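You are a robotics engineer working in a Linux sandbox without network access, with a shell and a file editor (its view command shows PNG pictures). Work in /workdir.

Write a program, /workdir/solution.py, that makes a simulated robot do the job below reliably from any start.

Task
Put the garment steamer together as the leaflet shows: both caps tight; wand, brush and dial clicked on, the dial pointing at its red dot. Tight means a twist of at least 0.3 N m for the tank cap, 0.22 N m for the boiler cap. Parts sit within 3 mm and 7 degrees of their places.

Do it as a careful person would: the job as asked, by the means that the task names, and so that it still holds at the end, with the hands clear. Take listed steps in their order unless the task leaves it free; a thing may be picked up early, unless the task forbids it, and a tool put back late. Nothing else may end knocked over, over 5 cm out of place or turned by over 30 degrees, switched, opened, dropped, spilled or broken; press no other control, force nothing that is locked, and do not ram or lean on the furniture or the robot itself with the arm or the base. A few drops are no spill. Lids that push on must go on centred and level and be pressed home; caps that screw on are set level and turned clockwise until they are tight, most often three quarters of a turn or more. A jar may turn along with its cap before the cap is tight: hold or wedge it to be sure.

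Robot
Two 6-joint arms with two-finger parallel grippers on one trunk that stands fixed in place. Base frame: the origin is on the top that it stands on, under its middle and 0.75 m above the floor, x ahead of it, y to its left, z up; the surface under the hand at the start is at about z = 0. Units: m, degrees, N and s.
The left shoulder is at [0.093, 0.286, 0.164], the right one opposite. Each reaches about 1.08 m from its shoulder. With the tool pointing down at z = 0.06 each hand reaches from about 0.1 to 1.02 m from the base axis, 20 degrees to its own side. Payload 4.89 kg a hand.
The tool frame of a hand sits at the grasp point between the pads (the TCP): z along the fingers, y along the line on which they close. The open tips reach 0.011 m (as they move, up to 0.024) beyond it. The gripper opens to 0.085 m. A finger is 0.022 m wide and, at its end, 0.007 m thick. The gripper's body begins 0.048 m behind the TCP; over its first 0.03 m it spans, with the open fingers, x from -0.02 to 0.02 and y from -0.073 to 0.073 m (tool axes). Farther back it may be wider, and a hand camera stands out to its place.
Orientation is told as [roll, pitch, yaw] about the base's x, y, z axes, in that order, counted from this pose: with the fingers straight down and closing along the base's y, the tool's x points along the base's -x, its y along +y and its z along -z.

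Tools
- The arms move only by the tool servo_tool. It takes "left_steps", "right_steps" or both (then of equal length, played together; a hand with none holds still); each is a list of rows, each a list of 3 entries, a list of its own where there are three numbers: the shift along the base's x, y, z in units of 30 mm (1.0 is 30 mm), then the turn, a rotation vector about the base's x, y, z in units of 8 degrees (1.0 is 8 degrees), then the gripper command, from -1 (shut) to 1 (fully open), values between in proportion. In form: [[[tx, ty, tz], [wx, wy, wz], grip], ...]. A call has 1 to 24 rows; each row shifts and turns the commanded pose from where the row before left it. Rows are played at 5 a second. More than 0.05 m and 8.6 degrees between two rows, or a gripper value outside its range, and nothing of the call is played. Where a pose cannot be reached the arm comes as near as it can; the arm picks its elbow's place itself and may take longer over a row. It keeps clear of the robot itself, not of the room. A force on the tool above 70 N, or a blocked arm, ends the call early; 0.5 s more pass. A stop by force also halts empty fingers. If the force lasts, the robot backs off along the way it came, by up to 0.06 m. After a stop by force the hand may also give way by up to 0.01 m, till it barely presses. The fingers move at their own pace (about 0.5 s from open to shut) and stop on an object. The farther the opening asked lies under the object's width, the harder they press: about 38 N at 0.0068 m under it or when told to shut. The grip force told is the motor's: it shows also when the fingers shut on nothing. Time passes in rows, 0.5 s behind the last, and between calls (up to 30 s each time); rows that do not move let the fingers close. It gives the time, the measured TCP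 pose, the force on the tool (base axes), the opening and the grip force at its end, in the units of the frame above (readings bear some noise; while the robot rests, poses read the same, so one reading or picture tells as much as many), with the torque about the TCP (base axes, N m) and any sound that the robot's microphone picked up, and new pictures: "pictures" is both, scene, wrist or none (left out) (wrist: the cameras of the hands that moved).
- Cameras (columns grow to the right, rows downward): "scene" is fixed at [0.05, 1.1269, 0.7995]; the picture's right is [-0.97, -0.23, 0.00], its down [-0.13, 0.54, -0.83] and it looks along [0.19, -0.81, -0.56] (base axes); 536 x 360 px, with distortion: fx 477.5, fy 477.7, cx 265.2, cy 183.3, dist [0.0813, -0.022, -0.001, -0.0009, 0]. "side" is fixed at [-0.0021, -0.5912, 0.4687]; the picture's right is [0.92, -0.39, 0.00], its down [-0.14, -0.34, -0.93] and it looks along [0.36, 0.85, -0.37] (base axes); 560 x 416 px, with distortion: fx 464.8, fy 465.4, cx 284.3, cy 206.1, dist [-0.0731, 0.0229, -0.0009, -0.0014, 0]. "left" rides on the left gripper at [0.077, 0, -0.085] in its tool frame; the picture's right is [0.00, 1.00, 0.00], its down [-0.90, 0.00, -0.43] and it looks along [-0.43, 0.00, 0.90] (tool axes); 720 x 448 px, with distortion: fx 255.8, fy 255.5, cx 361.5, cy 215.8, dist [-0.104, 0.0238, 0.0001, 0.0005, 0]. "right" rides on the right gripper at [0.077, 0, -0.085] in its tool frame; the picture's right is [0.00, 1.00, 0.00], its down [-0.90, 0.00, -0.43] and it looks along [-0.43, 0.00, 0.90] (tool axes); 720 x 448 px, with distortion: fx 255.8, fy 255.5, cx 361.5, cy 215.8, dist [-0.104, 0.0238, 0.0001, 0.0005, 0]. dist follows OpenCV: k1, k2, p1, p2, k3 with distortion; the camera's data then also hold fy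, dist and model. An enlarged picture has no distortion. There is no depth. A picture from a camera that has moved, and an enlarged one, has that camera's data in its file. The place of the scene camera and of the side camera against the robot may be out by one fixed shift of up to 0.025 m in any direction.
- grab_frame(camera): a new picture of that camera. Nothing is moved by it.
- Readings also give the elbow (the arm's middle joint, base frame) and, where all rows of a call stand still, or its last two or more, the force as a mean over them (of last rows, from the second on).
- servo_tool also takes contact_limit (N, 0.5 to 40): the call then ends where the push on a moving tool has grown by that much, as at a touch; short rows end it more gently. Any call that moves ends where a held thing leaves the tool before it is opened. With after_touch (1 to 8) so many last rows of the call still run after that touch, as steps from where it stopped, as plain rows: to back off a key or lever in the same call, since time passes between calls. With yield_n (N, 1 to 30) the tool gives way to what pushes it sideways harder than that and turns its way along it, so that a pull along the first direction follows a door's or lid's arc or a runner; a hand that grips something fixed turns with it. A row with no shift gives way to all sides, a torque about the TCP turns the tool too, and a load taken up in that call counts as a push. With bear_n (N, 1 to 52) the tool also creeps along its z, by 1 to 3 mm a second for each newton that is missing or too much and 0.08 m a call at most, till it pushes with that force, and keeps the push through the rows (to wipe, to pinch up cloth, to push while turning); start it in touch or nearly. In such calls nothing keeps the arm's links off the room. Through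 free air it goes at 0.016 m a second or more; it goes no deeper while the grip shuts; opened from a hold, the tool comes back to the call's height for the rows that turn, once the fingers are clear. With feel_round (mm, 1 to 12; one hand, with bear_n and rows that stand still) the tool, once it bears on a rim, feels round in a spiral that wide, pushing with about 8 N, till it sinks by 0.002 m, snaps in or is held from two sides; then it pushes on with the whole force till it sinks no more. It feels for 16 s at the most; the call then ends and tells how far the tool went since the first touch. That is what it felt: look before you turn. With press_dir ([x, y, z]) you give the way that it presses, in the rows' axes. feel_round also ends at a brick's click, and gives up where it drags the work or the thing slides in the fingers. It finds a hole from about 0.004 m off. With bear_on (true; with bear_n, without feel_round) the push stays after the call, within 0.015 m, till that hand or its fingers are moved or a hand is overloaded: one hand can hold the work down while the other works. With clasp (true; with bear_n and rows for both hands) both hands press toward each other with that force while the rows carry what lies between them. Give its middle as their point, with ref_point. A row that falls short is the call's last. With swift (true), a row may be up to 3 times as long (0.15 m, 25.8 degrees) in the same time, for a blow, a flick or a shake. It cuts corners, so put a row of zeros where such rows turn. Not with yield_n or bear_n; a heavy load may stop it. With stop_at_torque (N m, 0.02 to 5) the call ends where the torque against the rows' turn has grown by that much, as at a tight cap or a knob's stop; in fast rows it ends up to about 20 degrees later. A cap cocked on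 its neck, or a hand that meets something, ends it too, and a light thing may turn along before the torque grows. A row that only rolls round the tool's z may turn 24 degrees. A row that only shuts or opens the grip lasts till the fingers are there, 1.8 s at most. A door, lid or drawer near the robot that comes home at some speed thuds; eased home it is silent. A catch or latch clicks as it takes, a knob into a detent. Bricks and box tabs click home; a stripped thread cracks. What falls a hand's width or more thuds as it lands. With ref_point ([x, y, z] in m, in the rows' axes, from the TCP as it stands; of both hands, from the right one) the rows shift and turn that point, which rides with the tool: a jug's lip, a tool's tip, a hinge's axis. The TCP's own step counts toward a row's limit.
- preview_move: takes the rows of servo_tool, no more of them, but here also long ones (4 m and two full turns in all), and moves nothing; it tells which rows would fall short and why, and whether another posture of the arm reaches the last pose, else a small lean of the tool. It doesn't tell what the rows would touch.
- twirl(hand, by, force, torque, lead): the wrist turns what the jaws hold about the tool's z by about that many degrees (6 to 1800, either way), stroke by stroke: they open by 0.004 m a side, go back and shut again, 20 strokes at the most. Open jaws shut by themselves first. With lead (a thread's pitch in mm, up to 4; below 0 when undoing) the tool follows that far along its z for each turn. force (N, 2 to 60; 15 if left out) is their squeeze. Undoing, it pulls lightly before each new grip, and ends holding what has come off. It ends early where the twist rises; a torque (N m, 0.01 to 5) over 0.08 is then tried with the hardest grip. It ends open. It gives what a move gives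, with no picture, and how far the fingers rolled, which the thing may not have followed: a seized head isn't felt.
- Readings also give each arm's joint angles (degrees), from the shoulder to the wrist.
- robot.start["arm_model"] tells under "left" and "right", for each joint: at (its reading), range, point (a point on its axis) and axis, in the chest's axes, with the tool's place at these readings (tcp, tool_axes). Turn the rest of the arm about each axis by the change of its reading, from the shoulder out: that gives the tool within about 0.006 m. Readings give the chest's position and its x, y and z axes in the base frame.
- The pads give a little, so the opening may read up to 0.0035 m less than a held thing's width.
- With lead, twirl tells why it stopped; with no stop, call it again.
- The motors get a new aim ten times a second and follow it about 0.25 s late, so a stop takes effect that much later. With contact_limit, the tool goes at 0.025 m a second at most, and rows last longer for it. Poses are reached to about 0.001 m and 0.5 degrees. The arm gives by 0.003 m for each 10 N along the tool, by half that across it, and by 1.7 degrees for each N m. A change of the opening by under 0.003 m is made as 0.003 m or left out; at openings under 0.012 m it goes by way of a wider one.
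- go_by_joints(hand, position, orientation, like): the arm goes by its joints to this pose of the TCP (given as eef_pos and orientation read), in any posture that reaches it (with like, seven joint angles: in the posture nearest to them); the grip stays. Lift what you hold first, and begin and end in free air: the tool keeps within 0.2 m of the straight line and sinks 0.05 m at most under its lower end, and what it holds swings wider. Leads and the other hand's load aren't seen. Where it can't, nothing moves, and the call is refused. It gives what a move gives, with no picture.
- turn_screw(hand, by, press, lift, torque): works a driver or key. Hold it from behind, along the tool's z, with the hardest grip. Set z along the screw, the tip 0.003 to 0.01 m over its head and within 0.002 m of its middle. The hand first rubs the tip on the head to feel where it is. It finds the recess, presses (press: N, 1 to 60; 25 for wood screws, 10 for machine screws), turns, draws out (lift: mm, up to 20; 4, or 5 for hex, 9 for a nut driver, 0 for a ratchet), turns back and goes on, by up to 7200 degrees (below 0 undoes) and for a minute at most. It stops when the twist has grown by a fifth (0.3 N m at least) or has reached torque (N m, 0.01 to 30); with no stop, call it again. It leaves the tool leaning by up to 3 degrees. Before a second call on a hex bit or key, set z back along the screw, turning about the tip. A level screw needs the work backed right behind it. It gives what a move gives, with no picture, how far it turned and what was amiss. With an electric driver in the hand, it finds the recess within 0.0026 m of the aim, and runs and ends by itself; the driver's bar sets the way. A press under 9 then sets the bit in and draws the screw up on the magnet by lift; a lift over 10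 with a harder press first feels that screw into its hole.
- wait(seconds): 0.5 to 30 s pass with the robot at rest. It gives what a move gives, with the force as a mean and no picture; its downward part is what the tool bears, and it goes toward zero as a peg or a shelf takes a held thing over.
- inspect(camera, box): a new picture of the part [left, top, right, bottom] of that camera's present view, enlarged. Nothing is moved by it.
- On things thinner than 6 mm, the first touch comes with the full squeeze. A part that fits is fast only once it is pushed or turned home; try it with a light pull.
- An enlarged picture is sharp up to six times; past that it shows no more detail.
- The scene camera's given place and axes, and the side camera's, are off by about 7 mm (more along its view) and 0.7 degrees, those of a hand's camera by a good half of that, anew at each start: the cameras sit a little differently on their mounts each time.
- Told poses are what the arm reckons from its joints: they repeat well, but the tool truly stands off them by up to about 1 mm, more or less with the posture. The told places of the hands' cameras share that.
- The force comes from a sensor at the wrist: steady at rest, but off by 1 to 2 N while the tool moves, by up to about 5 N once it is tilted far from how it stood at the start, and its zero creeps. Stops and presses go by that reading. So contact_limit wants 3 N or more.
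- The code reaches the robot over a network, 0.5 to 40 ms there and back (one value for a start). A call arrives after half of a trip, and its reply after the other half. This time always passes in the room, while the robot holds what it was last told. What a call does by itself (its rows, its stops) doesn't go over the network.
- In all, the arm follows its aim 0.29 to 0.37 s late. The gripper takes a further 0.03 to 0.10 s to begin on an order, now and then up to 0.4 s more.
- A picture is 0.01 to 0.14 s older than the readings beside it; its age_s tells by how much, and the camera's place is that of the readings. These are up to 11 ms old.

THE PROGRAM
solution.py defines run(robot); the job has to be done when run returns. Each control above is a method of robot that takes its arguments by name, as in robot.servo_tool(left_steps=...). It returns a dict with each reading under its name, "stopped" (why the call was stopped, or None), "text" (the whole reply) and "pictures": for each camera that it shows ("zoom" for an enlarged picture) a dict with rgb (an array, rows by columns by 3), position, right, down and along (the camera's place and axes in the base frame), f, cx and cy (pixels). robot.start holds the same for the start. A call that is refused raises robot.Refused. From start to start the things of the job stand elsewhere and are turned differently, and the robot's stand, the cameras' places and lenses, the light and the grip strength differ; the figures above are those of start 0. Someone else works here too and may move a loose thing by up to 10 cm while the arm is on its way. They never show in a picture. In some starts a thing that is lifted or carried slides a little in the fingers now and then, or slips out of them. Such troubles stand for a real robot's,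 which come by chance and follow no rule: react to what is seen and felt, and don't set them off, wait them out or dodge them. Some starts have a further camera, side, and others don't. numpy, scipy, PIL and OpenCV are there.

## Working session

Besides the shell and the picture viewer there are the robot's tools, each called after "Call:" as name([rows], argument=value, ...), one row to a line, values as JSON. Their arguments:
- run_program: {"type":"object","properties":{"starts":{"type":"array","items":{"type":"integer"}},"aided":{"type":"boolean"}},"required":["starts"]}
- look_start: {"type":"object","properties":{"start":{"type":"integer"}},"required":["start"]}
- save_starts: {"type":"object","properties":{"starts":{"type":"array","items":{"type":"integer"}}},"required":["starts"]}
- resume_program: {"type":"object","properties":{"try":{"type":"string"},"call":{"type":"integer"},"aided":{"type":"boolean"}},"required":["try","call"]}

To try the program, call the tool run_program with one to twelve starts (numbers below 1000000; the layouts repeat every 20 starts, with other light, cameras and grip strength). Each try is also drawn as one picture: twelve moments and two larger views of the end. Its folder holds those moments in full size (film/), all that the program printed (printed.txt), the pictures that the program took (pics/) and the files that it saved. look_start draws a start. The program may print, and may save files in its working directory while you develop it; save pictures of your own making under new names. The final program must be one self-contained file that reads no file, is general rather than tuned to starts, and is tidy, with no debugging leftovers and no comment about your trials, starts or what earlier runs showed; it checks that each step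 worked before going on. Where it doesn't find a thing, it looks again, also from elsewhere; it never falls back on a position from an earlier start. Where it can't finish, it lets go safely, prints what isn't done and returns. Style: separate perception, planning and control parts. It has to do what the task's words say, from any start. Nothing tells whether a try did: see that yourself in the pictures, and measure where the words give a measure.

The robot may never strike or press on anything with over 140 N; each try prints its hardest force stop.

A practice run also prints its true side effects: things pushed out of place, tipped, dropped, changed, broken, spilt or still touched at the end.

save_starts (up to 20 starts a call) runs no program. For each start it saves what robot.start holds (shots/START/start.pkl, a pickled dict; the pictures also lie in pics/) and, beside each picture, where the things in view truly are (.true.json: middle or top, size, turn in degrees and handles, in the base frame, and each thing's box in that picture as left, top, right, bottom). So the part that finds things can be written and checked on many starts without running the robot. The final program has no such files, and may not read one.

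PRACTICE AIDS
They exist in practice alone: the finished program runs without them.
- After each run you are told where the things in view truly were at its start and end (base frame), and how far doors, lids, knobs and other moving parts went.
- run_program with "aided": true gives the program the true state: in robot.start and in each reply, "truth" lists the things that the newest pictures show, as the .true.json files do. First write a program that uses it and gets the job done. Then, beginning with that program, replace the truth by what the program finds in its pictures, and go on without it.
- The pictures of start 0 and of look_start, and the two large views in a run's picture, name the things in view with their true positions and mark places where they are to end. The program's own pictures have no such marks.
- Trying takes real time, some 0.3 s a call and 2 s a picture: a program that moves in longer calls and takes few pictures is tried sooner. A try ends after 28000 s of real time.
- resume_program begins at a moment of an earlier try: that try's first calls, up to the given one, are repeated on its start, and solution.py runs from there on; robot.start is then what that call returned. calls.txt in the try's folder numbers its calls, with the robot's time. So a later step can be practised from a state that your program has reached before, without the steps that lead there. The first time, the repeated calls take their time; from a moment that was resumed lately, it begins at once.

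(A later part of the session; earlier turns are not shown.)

```bash
cd /workdir/work; cat src/a_model* src/b_product*
```

```text
"""Puts the garment steamer together in the order of its leaflet.

The right arm does the work and sees with its hand camera; the left arm is swung out of the way.
Sections: geometry, the product, perception, planning, control, the job.
Lengths are in metres and angles in degrees; the sizes of parts are written in millimetres.
"""
import collections
import contextlib
import copy
import dataclasses
import functools
import itertools
import math

import cv2
import numpy as np
from scipy.ndimage import gaussian_filter, maximum_filter
from scipy.spatial.transform import Rotation

# ------------------------------------------------------------------------------------------------
# Geometry
# ------------------------------------------------------------------------------------------------

MM = 1e-3
UP = np.array([0.0, 0.0, 1.0])
inv = np.linalg.inv


def shift(x=0.0, y=0.0, z=0.0):
    T = np.eye(4)
    T[:3, 3] = x, y, z
    return T


def turn(x=0.0, y=0.0, z=0.0):
    """The rotation about the origin by a rotation vector."""
    T = np.eye(4)
    T[:3, :3] = Rotation.from_rotvec([x, y, z], degrees=True).as_matrix()
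    return T


def raised(T, height):
    return shift(z=height) @ T


def apply(T, points):
    return points @ T[:3, :3].T + T[:3, 3]


def unit(v):
    return v / np.maximum(np.linalg.norm(v, axis=-1, keepdims=True), 1e-12)


def heading(v):
    return math.degrees(math.atan2(v[1], v[0]))


def wrap(angle):
    return (angle + 180) % 360 - 180


def angle_between(a, b):
    return math.degrees(math.acos(np.clip(unit(a) @ unit(b), -1, 1)))


def tilt(T):
    """How far a frame's z leans from straight up."""
    return angle_between(T[:3, 2], UP)


def levelled(T, pivot):
    """The pose set upright about a point of its own frame."""
    return shift(*apply(T, pivot)) @ turn(z=heading(T[:, 0])) @ shift(*-pivot)


def rotation_vector(T):
    return Rotation.from_matrix(T[:3, :3]).as_rotvec(degrees=True)


class Solid:
    """An upright block: round if `half` is a radius, rectangular if it is two half sizes.

    `foot` is its half size at the bottom if it tapers, `bore` that of a hole from the top, and
    `hollow` the half size and depth of one from below. `bevel` and `lead` are the chamfers of the top's
    outer and inner edge. A block that is not `sharp` hides and obstructs, but has no edges to measure.
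    """

    def __init__(self, half, z, colour=None, at=(0, 0), foot=None, bore=None, hollow=None, bevel=0.0, lead=0.0,
                 sharp=True):
        self.half = np.atleast_1d(half) * MM
        self.foot = self.half if foot is None else np.atleast_1d(foot) * MM
        self.bore = None if bore is None else np.atleast_1d(bore) * MM
        self.hollow = None if hollow is None else (np.atleast_1d(hollow[0]) * MM, hollow[1] * MM)
        self.round = len(self.half) == 1
        self.low, self.high = z[0] * MM, z[1] * MM
        self.at = np.array(at) * MM
        self.bevel, self.lead = bevel * MM, lead * MM
        self.colour, self.sharp = colour, sharp

    def moved(self, offset):
        solid = copy.copy(self)
        solid.at, solid.low, solid.high = self.at + offset[:2], self.low + offset[2], self.high + offset[2]
        return solid

    def _half_at(self, z):
        if self.foot is self.half:
            return self.half
        share = np.clip((np.asarray(z) - self.low) / (self.high - self.low), 0, 1)
        return self.foot + share[..., None] * (self.half - self.foot)

    def _beyond(self, xy, half):
        if self.round:
            return np.hypot(xy[..., 0], xy[..., 1]) - half[..., 0]
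        return np.maximum(np.abs(xy[..., 0]) - half[..., 0], np.abs(xy[..., 1]) - half[..., 1])

    def distance(self, points):
        """How far the points lie outside the block at least; negative inside."""
        xy, z = points[..., :2] - self.at, points[..., 2]
        wall = self._beyond(xy, self._half_at(z)) + np.clip(z - self.high + self.bevel, 0, self.bevel)
        outside = np.maximum(wall, np.maximum(self.low - z, z - self.high))
        if self.bore is not None:
            chamfer = np.clip(z - self.high + self.lead, 0, self.lead)
            outside = np.maximum(outside, chamfer - self._beyond(xy, self.bore))
        if self.hollow:
            outside = np.maximum(outside, np.minimum(-self._beyond(xy, self.hollow[0]), self.low + self.hollow[1] - z))
        return outside

    def _loop(self, half, z, spacing, extent=1.0):
        """Points and tangents along a level outline; `extent` under 1 leaves out the corners."""
        if self.round:
            count = int(np.clip(2 * np.pi * half[0] / spacing, 12, 72))
            a = np.arange(count) * 2 * np.pi / count
            xy, along = half * np.c_[np.cos(a), np.sin(a)], np.c_[-np.sin(a), np.cos(a)]
        else:
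            sx, sy = (np.linspace(-extent, extent, int(np.clip(2 * h / spacing + 1.5, 3, 20))) for h in half)
            xy = half * np.concatenate([np.c_[sx, 0 * sx + side] for side in (-1, 1)]
                                       + [np.c_[0 * sy + side, sy] for side in (-1, 1)])
            along = np.repeat(np.eye(2), [2 * len(sx), 2 * len(sy)], axis=0)
        return np.c_[self.at + xy, np.full(len(xy), z)], np.c_[along, np.zeros(len(xy))]

    def edges(self, eye, spacing):
        """Points and tangents of the creases, and of the outline as seen from `eye`."""
        loops = [(self.half, self.high - self.bevel)]
        if self.high > self.low:
            loops.append((self.foot, self.low))
        if self.bevel:
            loops.append((self.half - self.bevel, self.high))
        if self.bore is not None:
            loops += [(self.bore, self.high - self.lead), (self.bore, self.low)]
        if self.lead:
            loops.append((self.bore + self.lead, self.high))
        if self.hollow:
            loops += [(self.hollow[0], self.low), (self.hollow[0], self.low + self.hollow[1])]
        lines = [self._loop(half, z, spacing, 0.85) for half, z in loops]
        if self.round:
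            towards = eye[:2] - self.at
            middle = math.atan2(towards[1], towards[0])
            aside = math.acos(min(1.0, self.half[0] / max(np.hypot(*towards), 1e-6)))
            corners = [(math.cos(middle + s * aside), math.sin(middle + s * aside)) for s in (-1, 1)]
        else:
            corners = itertools.product((-1, 1), repeat=2)
        share = np.linspace(0.12, 0.88, min(int((self.high - self.low) / spacing), 16))[:, None]
        for corner in corners:
            bottom = np.r_[self.at + self.foot * corner, self.low]
            top = np.r_[self.at + self.half * corner, self.high]
            lines.append((bottom + share * (top - bottom), np.tile(unit(top - bottom), (len(share), 1))))
        return lines

    def skin(self, spacing):
        """Points spread over the walls and both ends."""
        heights = np.linspace(self.low, self.high - self.bevel, int((self.high - self.low) / spacing) + 2)
        loops = [(self._half_at(z), z) for z in heights]
        for half, z in ((self.foot, self.low), (self.half, self.high)):
            core = np.zeros_like(half) if self.bore is None else self.bore + self.lead
            count = max(int((half - core).min() / spacing), 1)
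            loops += [(core + (half - core) * (k + 0.5) / count, z) for k in range(count)]
        return np.concatenate([self._loop(half, z, spacing)[0] for half, z in loops])


class Shape:
    """Blocks that form one rigid body, whose real edges lie within `tolerance` of theirs."""

    def __init__(self, *solids, spacing=4 * MM, tolerance=0.35 * MM):
        self.solids, self.tolerance = solids, tolerance
        skins = [solid.skin(spacing) for solid in solids]
        self.skin = np.concatenate(skins)
        self.paint = np.concatenate([[solid.colour or ""] * len(s) for solid, s in zip(solids, skins)])
        self.low, self.high = self.skin.min(0), self.skin.max(0)
        self.middle = (self.low + self.high) / 2

    def box(self, T, margin):
        """The corners of a box round the body at pose T."""
        return apply(T, np.array(list(itertools.product(*zip(self.low - margin, self.high + margin)))))

    def lowest(self, T):
        return apply(T, self.skin)[:, 2].min()

    def distance(self, points):
        return np.min([solid.distance(points) for solid in self.solids], axis=0)

    def edges(self, eye, spacing=2 * MM):
        lines = [line for solid in self.solids if solid.sharp for line in solid.edges(eye, spacing)]
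        return np.concatenate([p for p, _ in lines]), np.concatenate([t for _, t in lines])


# ------------------------------------------------------------------------------------------------
# The product and the hand
# ------------------------------------------------------------------------------------------------

# Middle hue, half width of the hue and least saturation of each colour.
HUES = {"purple": (272, 22, 0.25), "blue": (216, 12, 0.45), "sky": (198, 12, 0.3),
        "green": (128, 25, 0.35), "red": (10, 14, 0.5)}
SATURATION, BRIGHTNESS = 1, 2
ALL_ROUND = range(0, 360, 15)


@dataclasses.dataclass
class Marks:
    """Spots that tell a thing's front from the `turns` at which it otherwise looks the same.

    They are lower in one channel than the places `beside` them, and face along `normal`.
    """
    spots: list
    beside: list
    normal: tuple
    channel: int
    turns: tuple = (0, 180)


@dataclasses.dataclass
class Grip:
    """A way to hold a part: the fingertips' middle, the width between them, and the hand's turns.

    The fingers close across the part's axis, or along it if `endwise`.
    """
    tips: tuple
    width: float
    turns: tuple = ALL_ROUND
    squeeze: float = 12
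    soft: bool = False
    endwise: bool = False

    @property
    def open_gap(self):
        return (self.width + 11) * MM

    @property
    def held_gap(self):
        return (self.width - self.squeeze * self.soft) * MM

    def frames(self):
        """Frames at the tips in the part's frame, whose y is the line on which the fingers close."""
        return [shift(*np.array(self.tips) * MM) @ turn(z=angle) @ turn(x=90 * self.endwise) for angle in self.turns]


@dataclasses.dataclass(eq=False)
class Thing:
    """A part, and how it goes onto its host.

    It ends at `seat` in the host's frame. It first meets the host `entry` above that, and rests
    `loose` above it until it is clicked on or screwed to `twist` (N m) on a thread of `pitch`.
    It is fitted by its `grip`, from above; by its `pinches` it is turned over if it has fallen.
    It begins in a `holder` if it has one, and `stands` if it is steady without one.
    """
    name: str
    shape: Shape
    host: "Thing" = None
    seat: tuple = (0, 0, 0)
    entry: float = 0
    loose: float = 0
    grip: Grip = None
    pinches: tuple = ()
    marks: Marks = None
    holder: Shape = None
    stands: bool = True
    clicks: bool = False
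    twist: float = 0
    pitch: float = 0

    @property
    def round(self):
        return self.shape.solids[0].round

    @property
    def on_host(self):
        return shift(*np.array(self.seat) * MM)

    @property
    def on_base(self):
        return self.host.on_base @ self.on_host if self.host else np.eye(4)

    def rests(self):
        """The poses in which it can lie on the level z = 0, upright first."""
        def settled(T):
            return raised(T, -self.shape.lowest(T))

        def on_side(angle):
            leans = [settled(turn(y=90 + lean) @ turn(z=angle)) for lean in range(-18, 19)]
            return min(leans, key=lambda T: apply(T, self.shape.middle)[2])

        fallen = [settled(turn(y=180)), *map(on_side, range(0, 360, 180 if self.round else 90))]
        return [np.eye(4), *fallen] if self.pinches else [np.eye(4)]


def dot(radius, angle, colour=None):
    a = math.radians(angle)
    return Solid(radius, (50.15, 50.15), colour, at=(45 + 20.5 * math.cos(a), -30 + 20.5 * math.sin(a)))


BASE = Thing("base", Shape(
    Solid((100, 55), (0, 50), "white", sharp=False),
    Solid((32.8, 46.8), (50, 64), "purple", at=(-60, 0), bore=(28.8, 42.8), lead=2),
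    Solid((14.35, 12.35), (50, 68), "purple", at=(74, 22), bore=(9.4, 7.4), lead=2),
    Solid(15, (50, 72), at=(14, 22), bore=9.7, lead=1.2, bevel=0.4),
    Solid(3, (50, 60), at=(45, -30), bevel=1),
    dot(2.7, 180), dot(0.95, 135), dot(1.4, 90), dot(1.9, 45)))

TRAP = Thing(
    "limescale trap",
    Shape(Solid(8.5, (0, 40), "metal"), Solid(13.5, (40, 43), "metal"), Solid(7, (43, 55), "metal", bevel=1)),
    BASE, seat=(14, 22, 32), entry=40, grip=Grip((0, 0, 45), 14, squeeze=9), pinches=[Grip((0, 0, 13), 17)],
    holder=Shape(Solid(12.4, (0, 18), bore=9.2)))

RING = Thing(
    "seal ring", Shape(Solid(21, (0, 8), "red", bore=15.8)),
    BASE, seat=(14, 22, 50), entry=37, grip=Grip((0, 0, 1.5), 42, squeeze=17, soft=True))

BOILER_CAP = Thing(
    "boiler cap", Shape(Solid(21, (0, 35), "black", hollow=(17.5, 32), bevel=1.6)),
    BASE, seat=(14, 22, 58), entry=29, loose=6, grip=Grip((0, 0, 15), 42), pinches=[Grip((0, 0, 17.5), 42)],
    twist=0.22, pitch=2)

DIAL = Thing(
    "dial",
    Shape(Solid(15, (0, 16), "purple", hollow=(3.3, 10), bevel=1.3), Solid((7, 1.4), (16.1, 16.1), at=(-7.5, 0))),
    BASE, seat=(45, -30, 51), entry=9, loose=1, grip=Grip((0, 0, 6), 30), pinches=[Grip((0, 0, 8), 30)], clicks=True,
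    marks=Marks([(-x, 0, 16) for x in range(3, 13)], [(0, 4, 0), (0, -4, 0)], (0, 0, 1), SATURATION,
                turns=range(0, 360, 4)))

TANK = Thing(
    "water tank",
    Shape(Solid((28, 42), (0, 70), "sky"), Solid(18, (70, 82), "sky", bore=13.2, lead=1, bevel=0.4)),
    BASE, seat=(-60, 0, 50), entry=14, grip=Grip((0, 0, 50), 56, turns=(90, 270)),
    pinches=[Grip((0, 0, 41), 56, turns=(90, 270)),
             *(Grip((0, y, 35), 70, turns=(90, 270), endwise=True) for y in (-33, 33))],
    marks=Marks([(x, -42, z) for x in range(-6, 7) for z in (27.8, 41, 54.3)], [(0, 0, 4), (0, 0, -4)],
                (0, -1, 0), SATURATION))

FILTER = Thing(
    "filter", Shape(Solid(12, (0, 55)), Solid(16.5, (55, 58), "green"), Solid(7, (58, 70), "green", bevel=1)),
    TANK, seat=(0, 0, 27), entry=55, grip=Grip((0, 0, 60), 14, squeeze=9), pinches=[Grip((0, 0, 24), 24)],
    holder=Shape(Solid(16, (0, 19), bore=12.7)))

TANK_CAP = Thing(
    "tank cap", Shape(Solid(23, (0, 31), "blue", hollow=(19.5, 28), bevel=1.5)),
    TANK, seat=(0, 0, 71), entry=26, loose=6, grip=Grip((0, 0, 11), 46), pinches=[Grip((0, 0, 15.5), 46)],
    twist=0.3, pitch=3)

WAND = Thing(
    "wand",
    Shape(Solid((40, 15.8), (99, 133.3), "white"), Solid((40, 15.8), (78, 99), foot=(13.5, 15.8), sharp=False),
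          Solid(14, (20, 78)), Solid((9, 7), (0, 20), sharp=False)),
    BASE, seat=(74, 22, 50), entry=18, loose=1.4, grip=Grip((0, 0, 110), 32, turns=(0, 180)), clicks=True,
    pinches=[Grip((0, 0, 40), 28, turns=(90, 270)), Grip((0, 0, 108), 32, turns=(0, 180))], stands=False,
    marks=Marks([(x, -16.5, 107.5) for x in range(-25, 26, 10)] + [(x, -16.5, 95.5) for x in (-10, 0, 10)],
                [(5, 0, 0), (-5, 0, 0)], (0, -1, 0), BRIGHTNESS),
    holder=Shape(Solid((14, 12), (0, 17), bore=(9.6, 7.6))))

BRUSH = Thing(
    "brush",
    Shape(Solid((43.4, 19.5), (0, 17.3), "purple", hollow=((40.5, 16.5), 13)),
          Solid((39, 4.6), (2, 14), "black", at=(0, -24), sharp=False)),
    WAND, seat=(0, 0, 121), entry=14, loose=1, grip=Grip((0, -4.5, 6), 48, turns=(0, 180)), clicks=True,
    pinches=[Grip((0, -4.5, 8.6), 48, turns=(0, 180)),
             *(Grip((x, 0, 8.6), 17.3, turns=(0, 180), endwise=True) for x in (-34, 34))],
    marks=Marks([(x, -25, 13) for x in range(-34, 35, 2)], [(0, 20, 5)], (0, 0, 1), BRIGHTNESS))

STEPS = (TRAP, RING, BOILER_CAP, DIAL, TANK, FILTER, TANK_CAP, WAND, BRUSH)


@functools.lru_cache(None)
def assembly(count):
    """The shape of the base with the first parts fitted to it."""
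    solids = [solid.moved(thing.on_base[:3, 3]) for thing in (BASE, *STEPS[:count]) for solid in thing.shape.solids]
    return Shape(*solids, tolerance=(0.7 if count else 0.35) * MM)


FULL_GAP = 85 * MM
DOWN = np.diag([-1.0, 1.0, -1.0, 1.0])  # the tool with its fingers straight down
CAMERA_AT = np.array([77, 0, -85]) * MM
CAMERA_BODY = Shape(Solid((30, 22), (-130, -76), at=(80, 0)), spacing=8 * MM)


def tip_reach(gap):
    """How far the fingertips stand beyond the TCP; their links swing on an arc."""
    return math.sqrt(0.0575 ** 2 - (gap / 2 - 0.0055) ** 2) - 0.033


@functools.lru_cache(None)
def gripper_shape(gap_mm):
    half, tip = gap_mm / 2, tip_reach(gap_mm * MM) / MM
    finger = [(11.3, 0, 7.6, tip - 38, tip), (12, 7, 14, tip - 38, tip - 8), (14, 7, 24, tip - 45, tip - 24),
              (20, 2, 32, -95, tip - 38)]
    blocks = [Solid((x, (outer - inner) / 2), (back, front), at=(0, side * (half + (inner + outer) / 2)))
              for x, inner, outer, back, front in finger for side in (-1, 1)]
    return Shape(*blocks, Solid((20, 25), (-80, -48)), Solid(42, (-200, -78)), spacing=6 * MM)


def gripper(gap):
    """The gripper's shape in the tool frame at an opening."""
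    return gripper_shape(round(gap / MM))


@dataclasses.dataclass
class Hold:
    """A part as it sits in the fingers: `pose` is in the tool frame.

    If it is not to be fitted from this hold, `rest` is the pose in which it is to be put down.
    """
    part: Thing
    grip: Grip
    pose: np.ndarray
    rest: np.ndarray = None

    @property
    def depth(self):
        """How far the fingertips reach past the part's near end."""
        skin = apply(self.pose, self.part.shape.skin)
        return tip_reach(self.grip.held_gap) - skin[np.abs(skin[:, 0]) < 14 * MM, 2].min()

    def tool_at(self, T):
        """The tool's pose when the part is at T."""
        return T @ inv(self.pose)
```

```bash
cd /workdir/work; cat src/c_percept.py src/c_search.py src/c_scene.py
```

```text
# ------------------------------------------------------------------------------------------------
# Perception
# ------------------------------------------------------------------------------------------------

class View:
    """An enlarged, undistorted picture of the hand camera, with the hand and its load as they stood."""

    def __init__(self, picture, mount, hand):
        self.rgb = picture["rgb"]
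        self.focal = np.array([picture["f"], picture.get("fy", picture["f"])])
        self.centre = np.array([picture["cx"], picture["cy"]])
        u, _, vt = np.linalg.svd(np.c_[picture["right"], picture["down"], picture["along"]])
        self.pose = shift(*picture["position"])
        self.pose[:3, :3] = u @ vt
        self.pose = self.pose @ mount
        self.hand = hand
        self.tones = cv2.GaussianBlur(16 * np.sqrt(self.rgb.astype(np.float32) + 8), (0, 0), 0.8)
        self.hsv = cv2.cvtColor(cv2.GaussianBlur(self.rgb.astype(np.float32) / 255, (0, 0), 1.2),
                                cv2.COLOR_RGB2HSV)

    @property
    def eye(self):
        return self.pose[:3, 3]

    def pixels(self, points):
        local = apply(inv(self.pose), points)
        return local[..., :2] / np.maximum(local[..., 2:], MM) * self.focal + self.centre

    def inside(self, uv, margin=3):
        return np.all((uv > margin) & (uv < np.array(self.rgb.shape[1::-1]) - 1 - margin), axis=-1)

    def sees(self, points, bodies):
        """Which points are in the picture and hidden by neither the bodies nor the hand."""
        seen = self.inside(self.pixels(points))
        seen[seen] = unhidden(points[seen], self.eye, [*bodies, *self.hand])
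        return seen


def sample(image, uv, method=cv2.INTER_LINEAR):
    grid = np.atleast_2d(uv[..., 0]).astype(np.float32), np.atleast_2d(uv[..., 1]).astype(np.float32)
    values = cv2.remap(image, *grid, method, borderMode=cv2.BORDER_REPLICATE)
    return values.reshape(uv.shape[:-1] + image.shape[2:])


RAY_STEPS = np.r_[np.geomspace(0.6, 12, 9), np.arange(15, 180, 3.0)] * MM


def unhidden(points, eye, bodies):
    """Which points have a free line of sight to the eye. A body is a shape and its pose."""
    length = np.linalg.norm(eye - points, axis=1, keepdims=True)
    rays = points[:, None] + unit(eye - points)[:, None] * np.minimum(RAY_STEPS, length)[..., None]
    free = np.ones(len(points), bool)
    for shape, T in bodies:
        local = apply(inv(T), rays)
        near = np.all((local > shape.low - MM) & (local < shape.high + MM), axis=2) & free[:, None]
        if near.any():
            free[np.nonzero(near)[0][shape.distance(local[near]) < -0.03 * MM]] = False
    return free


def ramp(value, zero, one):
    return np.clip((value - zero) / (one - zero), 0, 1)


def likeness(hsv, colour):
    """How well pixels match one of the product's colours, from 0 to 1."""
    hue, saturation, value = hsv[..., 0], hsv[..., 1], hsv[..., 2]
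    if colour == "black":
        return ramp(saturation, 0.5, 0.3) * ramp(value, 0.62, 0.45)
    if colour == "white":
        return ramp(saturation, 0.4, 0.25) * ramp(value, 0.2, 0.35)
    if colour == "metal":
        return ramp(saturation, 0.4, 0.25)
    middle, width, least = HUES[colour]
    return ramp(np.abs(wrap(hue - middle)), width + 10, width) * ramp(saturation, least - 0.12, least)


def colour_steps(view, uv, normal, reach):
    """Offsets (in pixels) and strengths (0 to 1) of the steps in colour along each normal."""
    offsets = np.arange(-reach - 2.0, reach + 2.5)
    line = uv[:, None] + normal[:, None] * offsets[:, None]
    across = (normal[:, ::-1] * [1, -1])[:, None]
    profile = sum(sample(view.tones, line + across * side) for side in (-1.5, 0, 1.5)) / 3
    slope = np.linalg.norm(profile[:, 2:] - profile[:, :-2], axis=2) / 2
    before, here, after = slope[:, :-2], slope[:, 1:-1], slope[:, 2:]
    peak = (here > before) & (here >= after)
    between = 0.5 * (before - after) / np.minimum(before - 2 * here + after, -1e-6)
    return offsets[2:-2] + np.where(peak, between, 0), peak * here ** 2 / (here ** 2 + 16)


class EdgeMatch:
    """The edges of a shape that one view should show, and the steps in colour found near them."""

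    def __init__(self, view, shape, T, others):
        points, tangents = shape.edges(apply(inv(T), view.eye))
        world = apply(T, points)
        sideways = np.linalg.norm(np.cross(unit(world - view.eye), tangents @ T[:3, :3].T), axis=1)
        seen = (sideways > 0.3) & view.sees(world, [(shape, T), *others])
        self.view, self.points, self.tangents = view, points[seen], tangents[seen]

    def measure(self, T, blur):
        """Looks within about `blur` of the edges at pose T. Offsets are kept in metres."""
        view = self.view
        self.world = apply(T, self.points)
        uv = view.pixels(self.world)
        along = view.pixels(self.world + 1e-4 * self.tangents @ T[:3, :3].T) - uv
        normal = unit(along)[:, ::-1] * [1, -1]
        pixel = apply(inv(view.pose), self.world)[:, 2:] / view.focal[0]
        moved = np.stack([view.pixels(self.world + step) - uv for step in 1e-5 * np.eye(3)], axis=1)
        self.gradient = (moved * normal[:, None]).sum(2) * pixel / 1e-5
        self.blur = np.maximum(blur, 0.7 * pixel)
        offsets, self.strength = colour_steps(view, uv, normal, int(3 * (self.blur / pixel).mean()) + 2)
        self.offsets = offsets * pixel

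    def slopes(self, frame):
        """How far each edge moves for shifts along and turns about the frame's axes."""
        lever = np.cross(self.world - frame[:3, 3], self.gradient)
        return np.c_[self.gradient @ frame[:3, :3], math.radians(1) * lever @ frame[:3, :3]]

    def support(self, moved=0.0):
        return self.strength * np.exp(-0.5 * ((self.offsets - moved) / self.blur) ** 2)


def fit(shape, T, views, others, spread, blurs, axes=None, mount_spread=None):
    """Moves the pose until the shape's edges lie on the pictures' edges.

    `spread` is how far the pose may be off (mm and degrees, along `axes`), and `blurs` how widely
    each round searches (mm). With `mount_spread` the cameras' common error is corrected as well.
    """
    axes = np.eye(4) if axes is None else axes
    spread = np.r_[spread, np.zeros(6) if mount_spread is None else mount_spread] * np.tile([MM] * 3 + [1] * 3, 2)
    total = np.zeros(12)
    for count, blur in enumerate(blurs):
        if count % 3 == 0:
            matches = [EdgeMatch(view, shape, T, others) for view in views]
            matches = [match for match in matches if len(match.points) > 8]
        frame = axes.copy()
        frame[:3, 3] = apply(T, shape.middle)
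        slopes = []
        for match in matches:
            match.measure(T, blur * MM)
            slopes.append(np.c_[match.slopes(frame), -match.slopes(match.view.pose)] * spread)
        step = np.zeros(12)
        for _ in range(6):
            matrix, vector = np.eye(12), -total
            for match, slope in zip(matches, slopes):
                support = match.support((slope @ step)[:, None])
                mass = support.sum(1)
                target = (support * match.offsets).sum(1) / (mass + 1e-9)
                weight = 0.1 * mass / (mass + 0.3) / match.blur[:, 0] ** 2
                matrix = matrix + slope.T @ (slope * weight[:, None])
                vector = vector + slope.T @ (weight * target)
            step = np.linalg.solve(matrix, vector)
        total += step
        step = step * spread
        T = frame @ shift(*step[:3]) @ turn(*step[3:6]) @ inv(frame) @ T
        for view in views if mount_spread is not None else ():
            view.pose = view.pose @ shift(*step[6:9]) @ turn(*step[9:])
    return T


def agreement(shape, T, views, others):
    """How well the views show the shape at this pose, from 0 to 1; each counts by how much it sees."""
    painted = np.nonzero(shape.paint != "")[0]
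    painted = painted[::len(painted) // 300 + 1]
    inner, paint = apply(T, shape.middle + 0.93 * (shape.skin[painted] - shape.middle)), shape.paint[painted]
    total, count = 0.0, 0
    for view in views:
        match = EdgeMatch(view, shape, T, others)
        if len(match.points) > 8:
            match.measure(T, shape.tolerance)
            seen = view.sees(apply(T, shape.skin[painted]), [(shape, T), *others])
            hsv = sample(view.hsv, view.pixels(inner), cv2.INTER_NEAREST)
            colours = [likeness(hsv[seen & (paint == c)], c).mean() for c in set(paint[seen])]
            total += match.support().max(1).sum() * ramp(np.mean(colours) if colours else 1.0, 0.1, 0.6)
            count += len(match.points)
    return total / max(count, 40)


BLURS = (4, 3, 2, 1.4, 1, 0.7, 0.5, 0.35, 0.25, 0.25)
CONVINCING = 0.3    # agreement at which a close view confirms a pose
LIKELY = 0.4        # agreement at which a find among many guesses is believed
CERTAIN = 0.75      # agreement at which nothing better is looked for
UNDECIDED = 0.22    # contrast between that of marks and that of a plain face
MOUNT_SPREAD = (3, 3, 3, 0.6, 0.6, 0.6)


Finding = collections.namedtuple("Finding", "score pose")


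def measure(shape, guess, views, others, spread, widest=2, **options):
    """How well the views agree with the fitted pose, and that pose."""
    T = fit(shape, guess, views, others, spread, [blur for blur in BLURS if blur <= widest], **options)
    return Finding(agreement(shape, T, views, others), T)


def best_of(findings):
    return max(findings, key=lambda finding: finding.score, default=Finding(0, None))


def plainest(plain, others):
    """The plain finding, unless it is doubtful and one of the others fits clearly better."""
    if plain.score > CERTAIN:
        return plain
    other = best_of(others)
    return other if other.score > max(plain.score + 0.1, CONVINCING) else plain


def unevenness(view, points):
    """How much the picture varies over the points; an edge among them makes it large."""
    return np.linalg.norm(sample(view.tones, view.pixels(points)).std(0))


def mark_contrast(thing, T, view, others):
    """How clearly a view shows the thing's marks at this pose."""
    marks = thing.marks
    spots, normal = np.array(marks.spots) * MM, np.array(marks.normal)
    outside = apply(T, spots + MM * normal)
    seen = view.sees(outside, others)
    if unit(view.eye - outside.mean(0)) @ T[:3, :3] @ normal < 0.3 or seen.mean() < 0.5:
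        return UNDECIDED
    places = spots[seen] + np.array([(0, 0, 0), *marks.beside])[:, None] * MM
    contrasts = []
    for error in itertools.product((-MM, 0, MM), repeat=3):
        level = sample(view.hsv, view.pixels(apply(T, places + error)), cv2.INTER_NEAREST)[..., marks.channel]
        contrasts.append(np.median(1 - level[0] / (level[1:].min(0) + 0.01)))
    return max(0, *contrasts)


def facing(thing, T, view, others):
    """Of the poses that look alike, the one that the marks speak for; None if the view cannot tell."""
    turns = np.array(thing.marks.turns)
    contrasts = np.array([mark_contrast(thing, T @ turn(z=angle), view, others) for angle in turns])
    if np.ptp(contrasts) < 0.12:
        return None
    best = np.radians(turns[contrasts > contrasts.max() - np.ptp(contrasts) / 3])
    return T @ turn(z=heading((np.cos(best).sum(), np.sin(best).sum())))


class Planes:
    """Several views laid over each other on level planes, where all that has this height coincides."""

    CORNER, SIZE, CELL, LEVEL = np.array([0.0, -0.44]), (320, 510), 2 * MM, 3 * MM

    def __init__(self, views, blur):
        self.views, self.blur, self.maps = views, blur * MM / self.CELL, {}

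    def _laid(self, view, image, height):
        """A view's image as it falls on the cells at a height; zero where the view does not reach."""
        cells = np.array([[0, self.CELL, self.CORNER[0]], [self.CELL, 0, self.CORNER[1]], [0, 0, height], [0, 0, 1]])
        lens = np.r_[np.c_[np.diag(view.focal), view.centre], [[0, 0, 1]]]
        return cv2.warpPerspective(image, lens @ inv(view.pose)[:3] @ cells, self.SIZE[::-1],
                                   flags=cv2.INTER_LINEAR | cv2.WARP_INVERSE_MAP)

    def _feature(self, view, height, colour):
        """A colour's likeness, or else the direction of edges as a complex number of twice its angle."""
        if colour:
            return likeness(self._laid(view, view.hsv, height), colour)
        tones = self._laid(view, view.tones, height)
        dx, dy = (cv2.Sobel(tones, -1, k, 1 - k, ksize=1, scale=0.5) for k in (0, 1))
        xx, yy, xy = (cv2.transform(a * b, np.ones((1, 3))) for a, b in ((dx, dx), (dy, dy), (dx, dy)))
        return (xx - yy + 2j * xy) / (xx + yy + 60)

    def _map(self, level, colour):
        if (level, colour) not in self.maps:
            total, count = 0, 0
            for view in self.views:
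                inside = self._laid(view, np.ones(view.rgb.shape[:2], np.float32), level * self.LEVEL)
                inside = cv2.erode(inside, np.ones((3, 3))) > 0.99
                total, count = total + self._feature(view, level * self.LEVEL, colour) * inside, count + inside
            mean = gaussian_filter(total / np.maximum(count, 1.5), self.blur)
            self.maps[level, colour] = np.pad(mean, 64).astype(np.float32 if colour else np.complex64)
        return self.maps[level, colour]

    def _mean(self, points, colour, weights):
        """For each cell, the weighted mean of a feature over the points, counted from that cell."""
        total = 0
        cells = np.round(points / [self.CELL, self.CELL, self.LEVEL]).astype(int) + [64, 64, 0]
        for (i, j, level), weight in zip(cells, weights):
            total = total + weight * self._map(level, colour)[i:i + self.SIZE[0], j:j + self.SIZE[1]]
        return total.real / len(points)

    def scores(self, shape, rest, yaws):
        """For each yaw of a resting pose, how well the shape matches with its middle at each cell."""
        rest = shift(*-apply(rest, shape.middle)[:2]) @ rest
        above = 5 * UP
        edges, tangents = shape.edges(apply(inv(rest), above), 5 * MM)
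        edges, tangents, skin = apply(rest, edges), tangents @ rest[:3, :3].T, apply(rest, shape.skin)
        level = np.nonzero((np.abs(tangents[:, 2]) < 0.3) & unhidden(edges, above, [(shape, rest)]))[0]
        level = level[::len(level) // 90 + 1]
        on_top = unhidden(skin + 0.3 * MM * UP, above, [(shape, rest @ shift(z=1e-5))])
        patches = {colour: skin[on_top & (shape.paint == colour)] for colour in set(shape.paint[on_top]) - {""}}
        for yaw in yaws:
            R = turn(z=yaw)
            directions = tangents[level] @ R[:3, :3].T
            normals = (-(directions[:, 0] - 1j * directions[:, 1]) ** 2).astype(np.complex64)
            score = np.maximum(self._mean(apply(R, edges[level]), None, normals), 0)
            for colour, patch in patches.items():
                patch = patch[::len(patch) // 24 + 1]
                score *= 0.1 + self._mean(apply(R, patch), colour, itertools.repeat(1))
            yield R @ rest, score

    def candidates(self, shape, rest, count):
        """The likeliest poses of a shape that rests in a given way."""
        alike_all_round = shape.solids[0].round and abs(rest[2, 2]) > 0.99
        poses, best, choice = [], np.zeros(self.SIZE), np.zeros(self.SIZE, int)
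        for pose, score in self.scores(shape, rest, [0] if alike_all_round else range(0, 360, 6)):
            choice[score > best] = len(poses)
            best = np.maximum(best, score)
            poses.append(pose)
        peaks = np.argwhere((best == maximum_filter(best, 9)) & (best > 0))
        peaks = peaks[np.argsort(-best[tuple(peaks.T)])[:count]]
        return [shift(*self.CORNER + self.CELL * peak) @ poses[choice[tuple(peak)]] for peak in peaks]


PLAY = (0.7, 0.7, 0.5, 0, 0, 0.7)  # how far a fitted part may stand off its seat, in mm and degrees
FLOORS = (3 * MM, 50 * MM)  # heights at which a part may lie: on the bench or a tray, and on the base


class Scene:
    """Where the things are believed to be, which are already fitted, and what the hand holds."""

    def __init__(self):
        self.poses, self.origins, self.fitted, self.faced, self.load = {}, {}, [], set(), None

    def bodies(self, *without):
        things = [(thing.shape, T) for thing, T in self.poses.items() if thing not in without]
        return things + [(thing.holder, T) for thing, T in self.origins.items() if thing.holder]

    def seat(self, part):
        return self.poses[part.host] @ part.on_host

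    def put(self, thing, T):
        """Notes a thing's pose. The base and all that is fitted to it move as one."""
        if thing in self.fitted:
            return self.put(thing.host, T @ inv(thing.on_host))
        self.poses[thing] = T
        for part in self.fitted:
            self.poses[part] = self.seat(part)

    def forget(self, part):
        self.poses.pop(part, None)
        self.faced.discard(part)

    def lose_load(self):
        self.forget(self.load.part)
        self.load = None

    def misfit(self, part, T):
        """A pose against the part's seat: mm aside, mm above, and degrees tilted and turned."""
        local = inv(self.seat(part)) @ T
        turned = abs(heading(local[:, 0])) if part.marks else 0
        return np.hypot(*local[:2, 3]) / MM, local[2, 3] / MM, tilt(local), turned

    def ready_for(self, part):
        return part.host is BASE or part.host in self.fitted

    def engaged(self, part, T):
        """Whether the part has gone on as far as it does before it is fastened."""
        if not self.ready_for(part):
            return False
        aside, above, tilted, turned = self.misfit(part, T)
        return aside < 2.8 and -3 < above < part.loose + 2.5 and tilted < 6 and (part.round or turned < 6)

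    def _settle(self, part, guess, views, widest):
        """Refines a loose part's pose; one that is nearly upright is taken to lean only on good evidence."""
        fitting = functools.partial(measure, part.shape, views=views, others=self.bodies(part), widest=widest)
        plain = levelled(guess, part.shape.middle) if tilt(guess) < 20 else guess
        leaning = (fitting(guess, spread=(3, 3, 3, lean, lean, 3)) for lean in (5,))
        return plainest(fitting(plain, spread=(3, 3, 3, 0, 0, 3)), leaning)

    def confirm(self, part, views):
        """Measures a loose part near its believed pose; forgets it unless the last view shows it there."""
        self.poses[part] = self._settle(part, self.poses[part], views, 2).pose
        if agreement(part.shape, self.poses[part], views[-1:], self.bodies(part)) < CONVINCING:
            self.forget(part)
        return part in self.poses

    def confirm_host(self, host, views):
        """Measures the steamer as a whole and then its host part; tells whether the last view shows it."""
        whole, others = assembly(len(self.fitted)), self.bodies(BASE, *self.fitted)
        fitting = functools.partial(measure, whole, views=views, others=others)
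        guess = raised(self.poses[BASE], -self.poses[BASE][2, 3])
        dragged = (fitting(guess @ turn(z=angle), spread=(6, 6, 1, 0, 0, 4), widest=4) for angle in (0, -7, -14))
        T = plainest(fitting(guess, spread=(3, 3, 1, 0, 0, 2)), dragged).pose
        if agreement(whole, T, views[-1:], others) < CONVINCING:
            return False
        self.put(BASE, T)
        self.put(host, measure(host.shape, self.poses[host], views, self.bodies(host), PLAY, 1).pose)
        return True

    def confirm_seated(self, part, views):
        """Whether the views show the part home on its host."""
        self.poses[part] = self.seat(part)
        self.confirm_host(part.host, views)
        self.poses[part] = self.seat(part)
        if self.confirm(part, views) and part.round and part.marks:
            self.face(part, views[-1])
            self.confirm(part, views)
        if part not in self.poses:
            return False
        _, above, _, turned = self.misfit(part, self.poses[part])
        return self.engaged(part, self.poses[part]) and above < 2.2 and turned < 4

    def face(self, part, view):
        """Tells the part's front from its back if the view allows."""
        T = facing(part, self.poses[part], view, self.bodies(part))
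        if T is not None:
            self.poses[part] = T
            self.faced.add(part)

    def measure_load(self, view, gap):
        """Notes how the load sits in the fingers: it may have rolled, slid down or swung."""
        load, tool = self.load, view.hand[0][1]
        squashed = tool @ np.diag([1, min(1, gap / (load.grip.width * MM)) if load.grip.soft else 1, 1, 1])
        bare = copy.copy(view)
        bare.hand = view.hand[:1]

        def measured(down, swing, spread, widest):
            guess = squashed @ shift(z=down * MM) @ turn(y=swing) @ load.pose
            spread = (*spread, 1 if load.part.marks and load.rest is None else 0)
            return measure(load.part.shape, guess, [bare], [], spread, widest, axes=tool)

        rolled = measured(0, 0, (0.7, 0.3, 0, 0, 0), 1)
        slid = plainest(rolled, (measured(down, 0, (2, 0.4, 4, 0, 0), 2) for down in (0, 4, 8, 13)))
        swung = plainest(slid, (measured(down, swing, (2, 0.4, 4, 0, 3), 2) for down in (0, 5) for swing in (-6, 0, 6)))
        if swung.score > LIKELY:
            load.pose = inv(squashed) @ swung.pose

    def calibrate(self, views):
        """Fits the base and the camera's mount together; returns the mount's correction, or None."""
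        told = views[0].pose
        T = measure(BASE.shape, self.poses[BASE], views, [], (5, 5, 0, 0, 0, 3), 4, mount_spread=MOUNT_SPREAD).pose
        self.put(BASE, T)
        agreed = all(agreement(BASE.shape, T, [view], []) > CONVINCING for view in views[-4:])
        return inv(told) @ views[0].pose if agreed else None

    def find_base(self, views):
        """Looks for the base in views whose cameras may still be a little off."""
        whole = assembly(len(self.fitted))
        best = best_of(measure(whole, guess, [copy.copy(view) for view in views], [], (5, 5, 0, 0, 0, 3), 4,
                               mount_spread=MOUNT_SPREAD)
                       for guess in Planes(views, 3).candidates(whole, np.eye(4), 3))
        if best.score > LIKELY:
            self.put(BASE, best.pose)
        return best.score > LIKELY

    def find_parts(self, views, wanted):
        """Checks each loose part's place against the views, and looks for those that are not there.

        The wanted part may have fallen, so it is looked for in every way that it can lie.
        """
        loose = [part for part in STEPS if part not in self.fitted and not (self.load and self.load.part is part)]
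        for part in loose:
            if part in self.poses and self._judge(part, self.poses[part], views).score < LIKELY:
                self.forget(part)
        planes = Planes(views, 1.5)
        for part in sorted(loose, key=lambda part: part is wanted):
            if part not in self.poses:
                guesses = planes.candidates(part.shape, shift(z=FLOORS[0]), 4)
                if part is wanted:
                    guesses += self._fallen(part, planes)
                best = best_of(self._judge(part, guess, views) for guess in guesses)
                if best.score > LIKELY:
                    self.poses[part] = best.pose

    def _fallen(self, part, planes):
        """Guesses at a part that lies anyhow, or has fallen onto its seat."""
        rests = [raised(rest, floor) for floor in FLOORS for rest in part.rests][1:]
        guesses = [guess for rest in rests for guess in planes.candidates(part.shape, rest, 2)]
        for height in np.arange(0, part.entry, 7) * MM if self.ready_for(part) else ():
            leans = [turn(z=angle) @ turn(x=lean) for lean in (15, 35) for angle in range(0, 360, 45) if part.grip.soft]
            guesses += [self.seat(part) @ shift(z=height) @ lean for lean in (np.eye(4), *leans)]
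        return guesses

    def _judge(self, part, guess, views):
        """Refines a guess and rates it; a pose inside another thing counts for nothing."""
        score, T = self._settle(part, guess, views, 3)
        points = apply(T, part.shape.skin)
        inside = any((other.shape.distance(apply(inv(pose), points)) < -2 * MM).mean() > 0.05
                     for other, pose in self.poses.items() if other is not part)
        return Finding(0 if inside and not self.engaged(part, T) else score, T)
```

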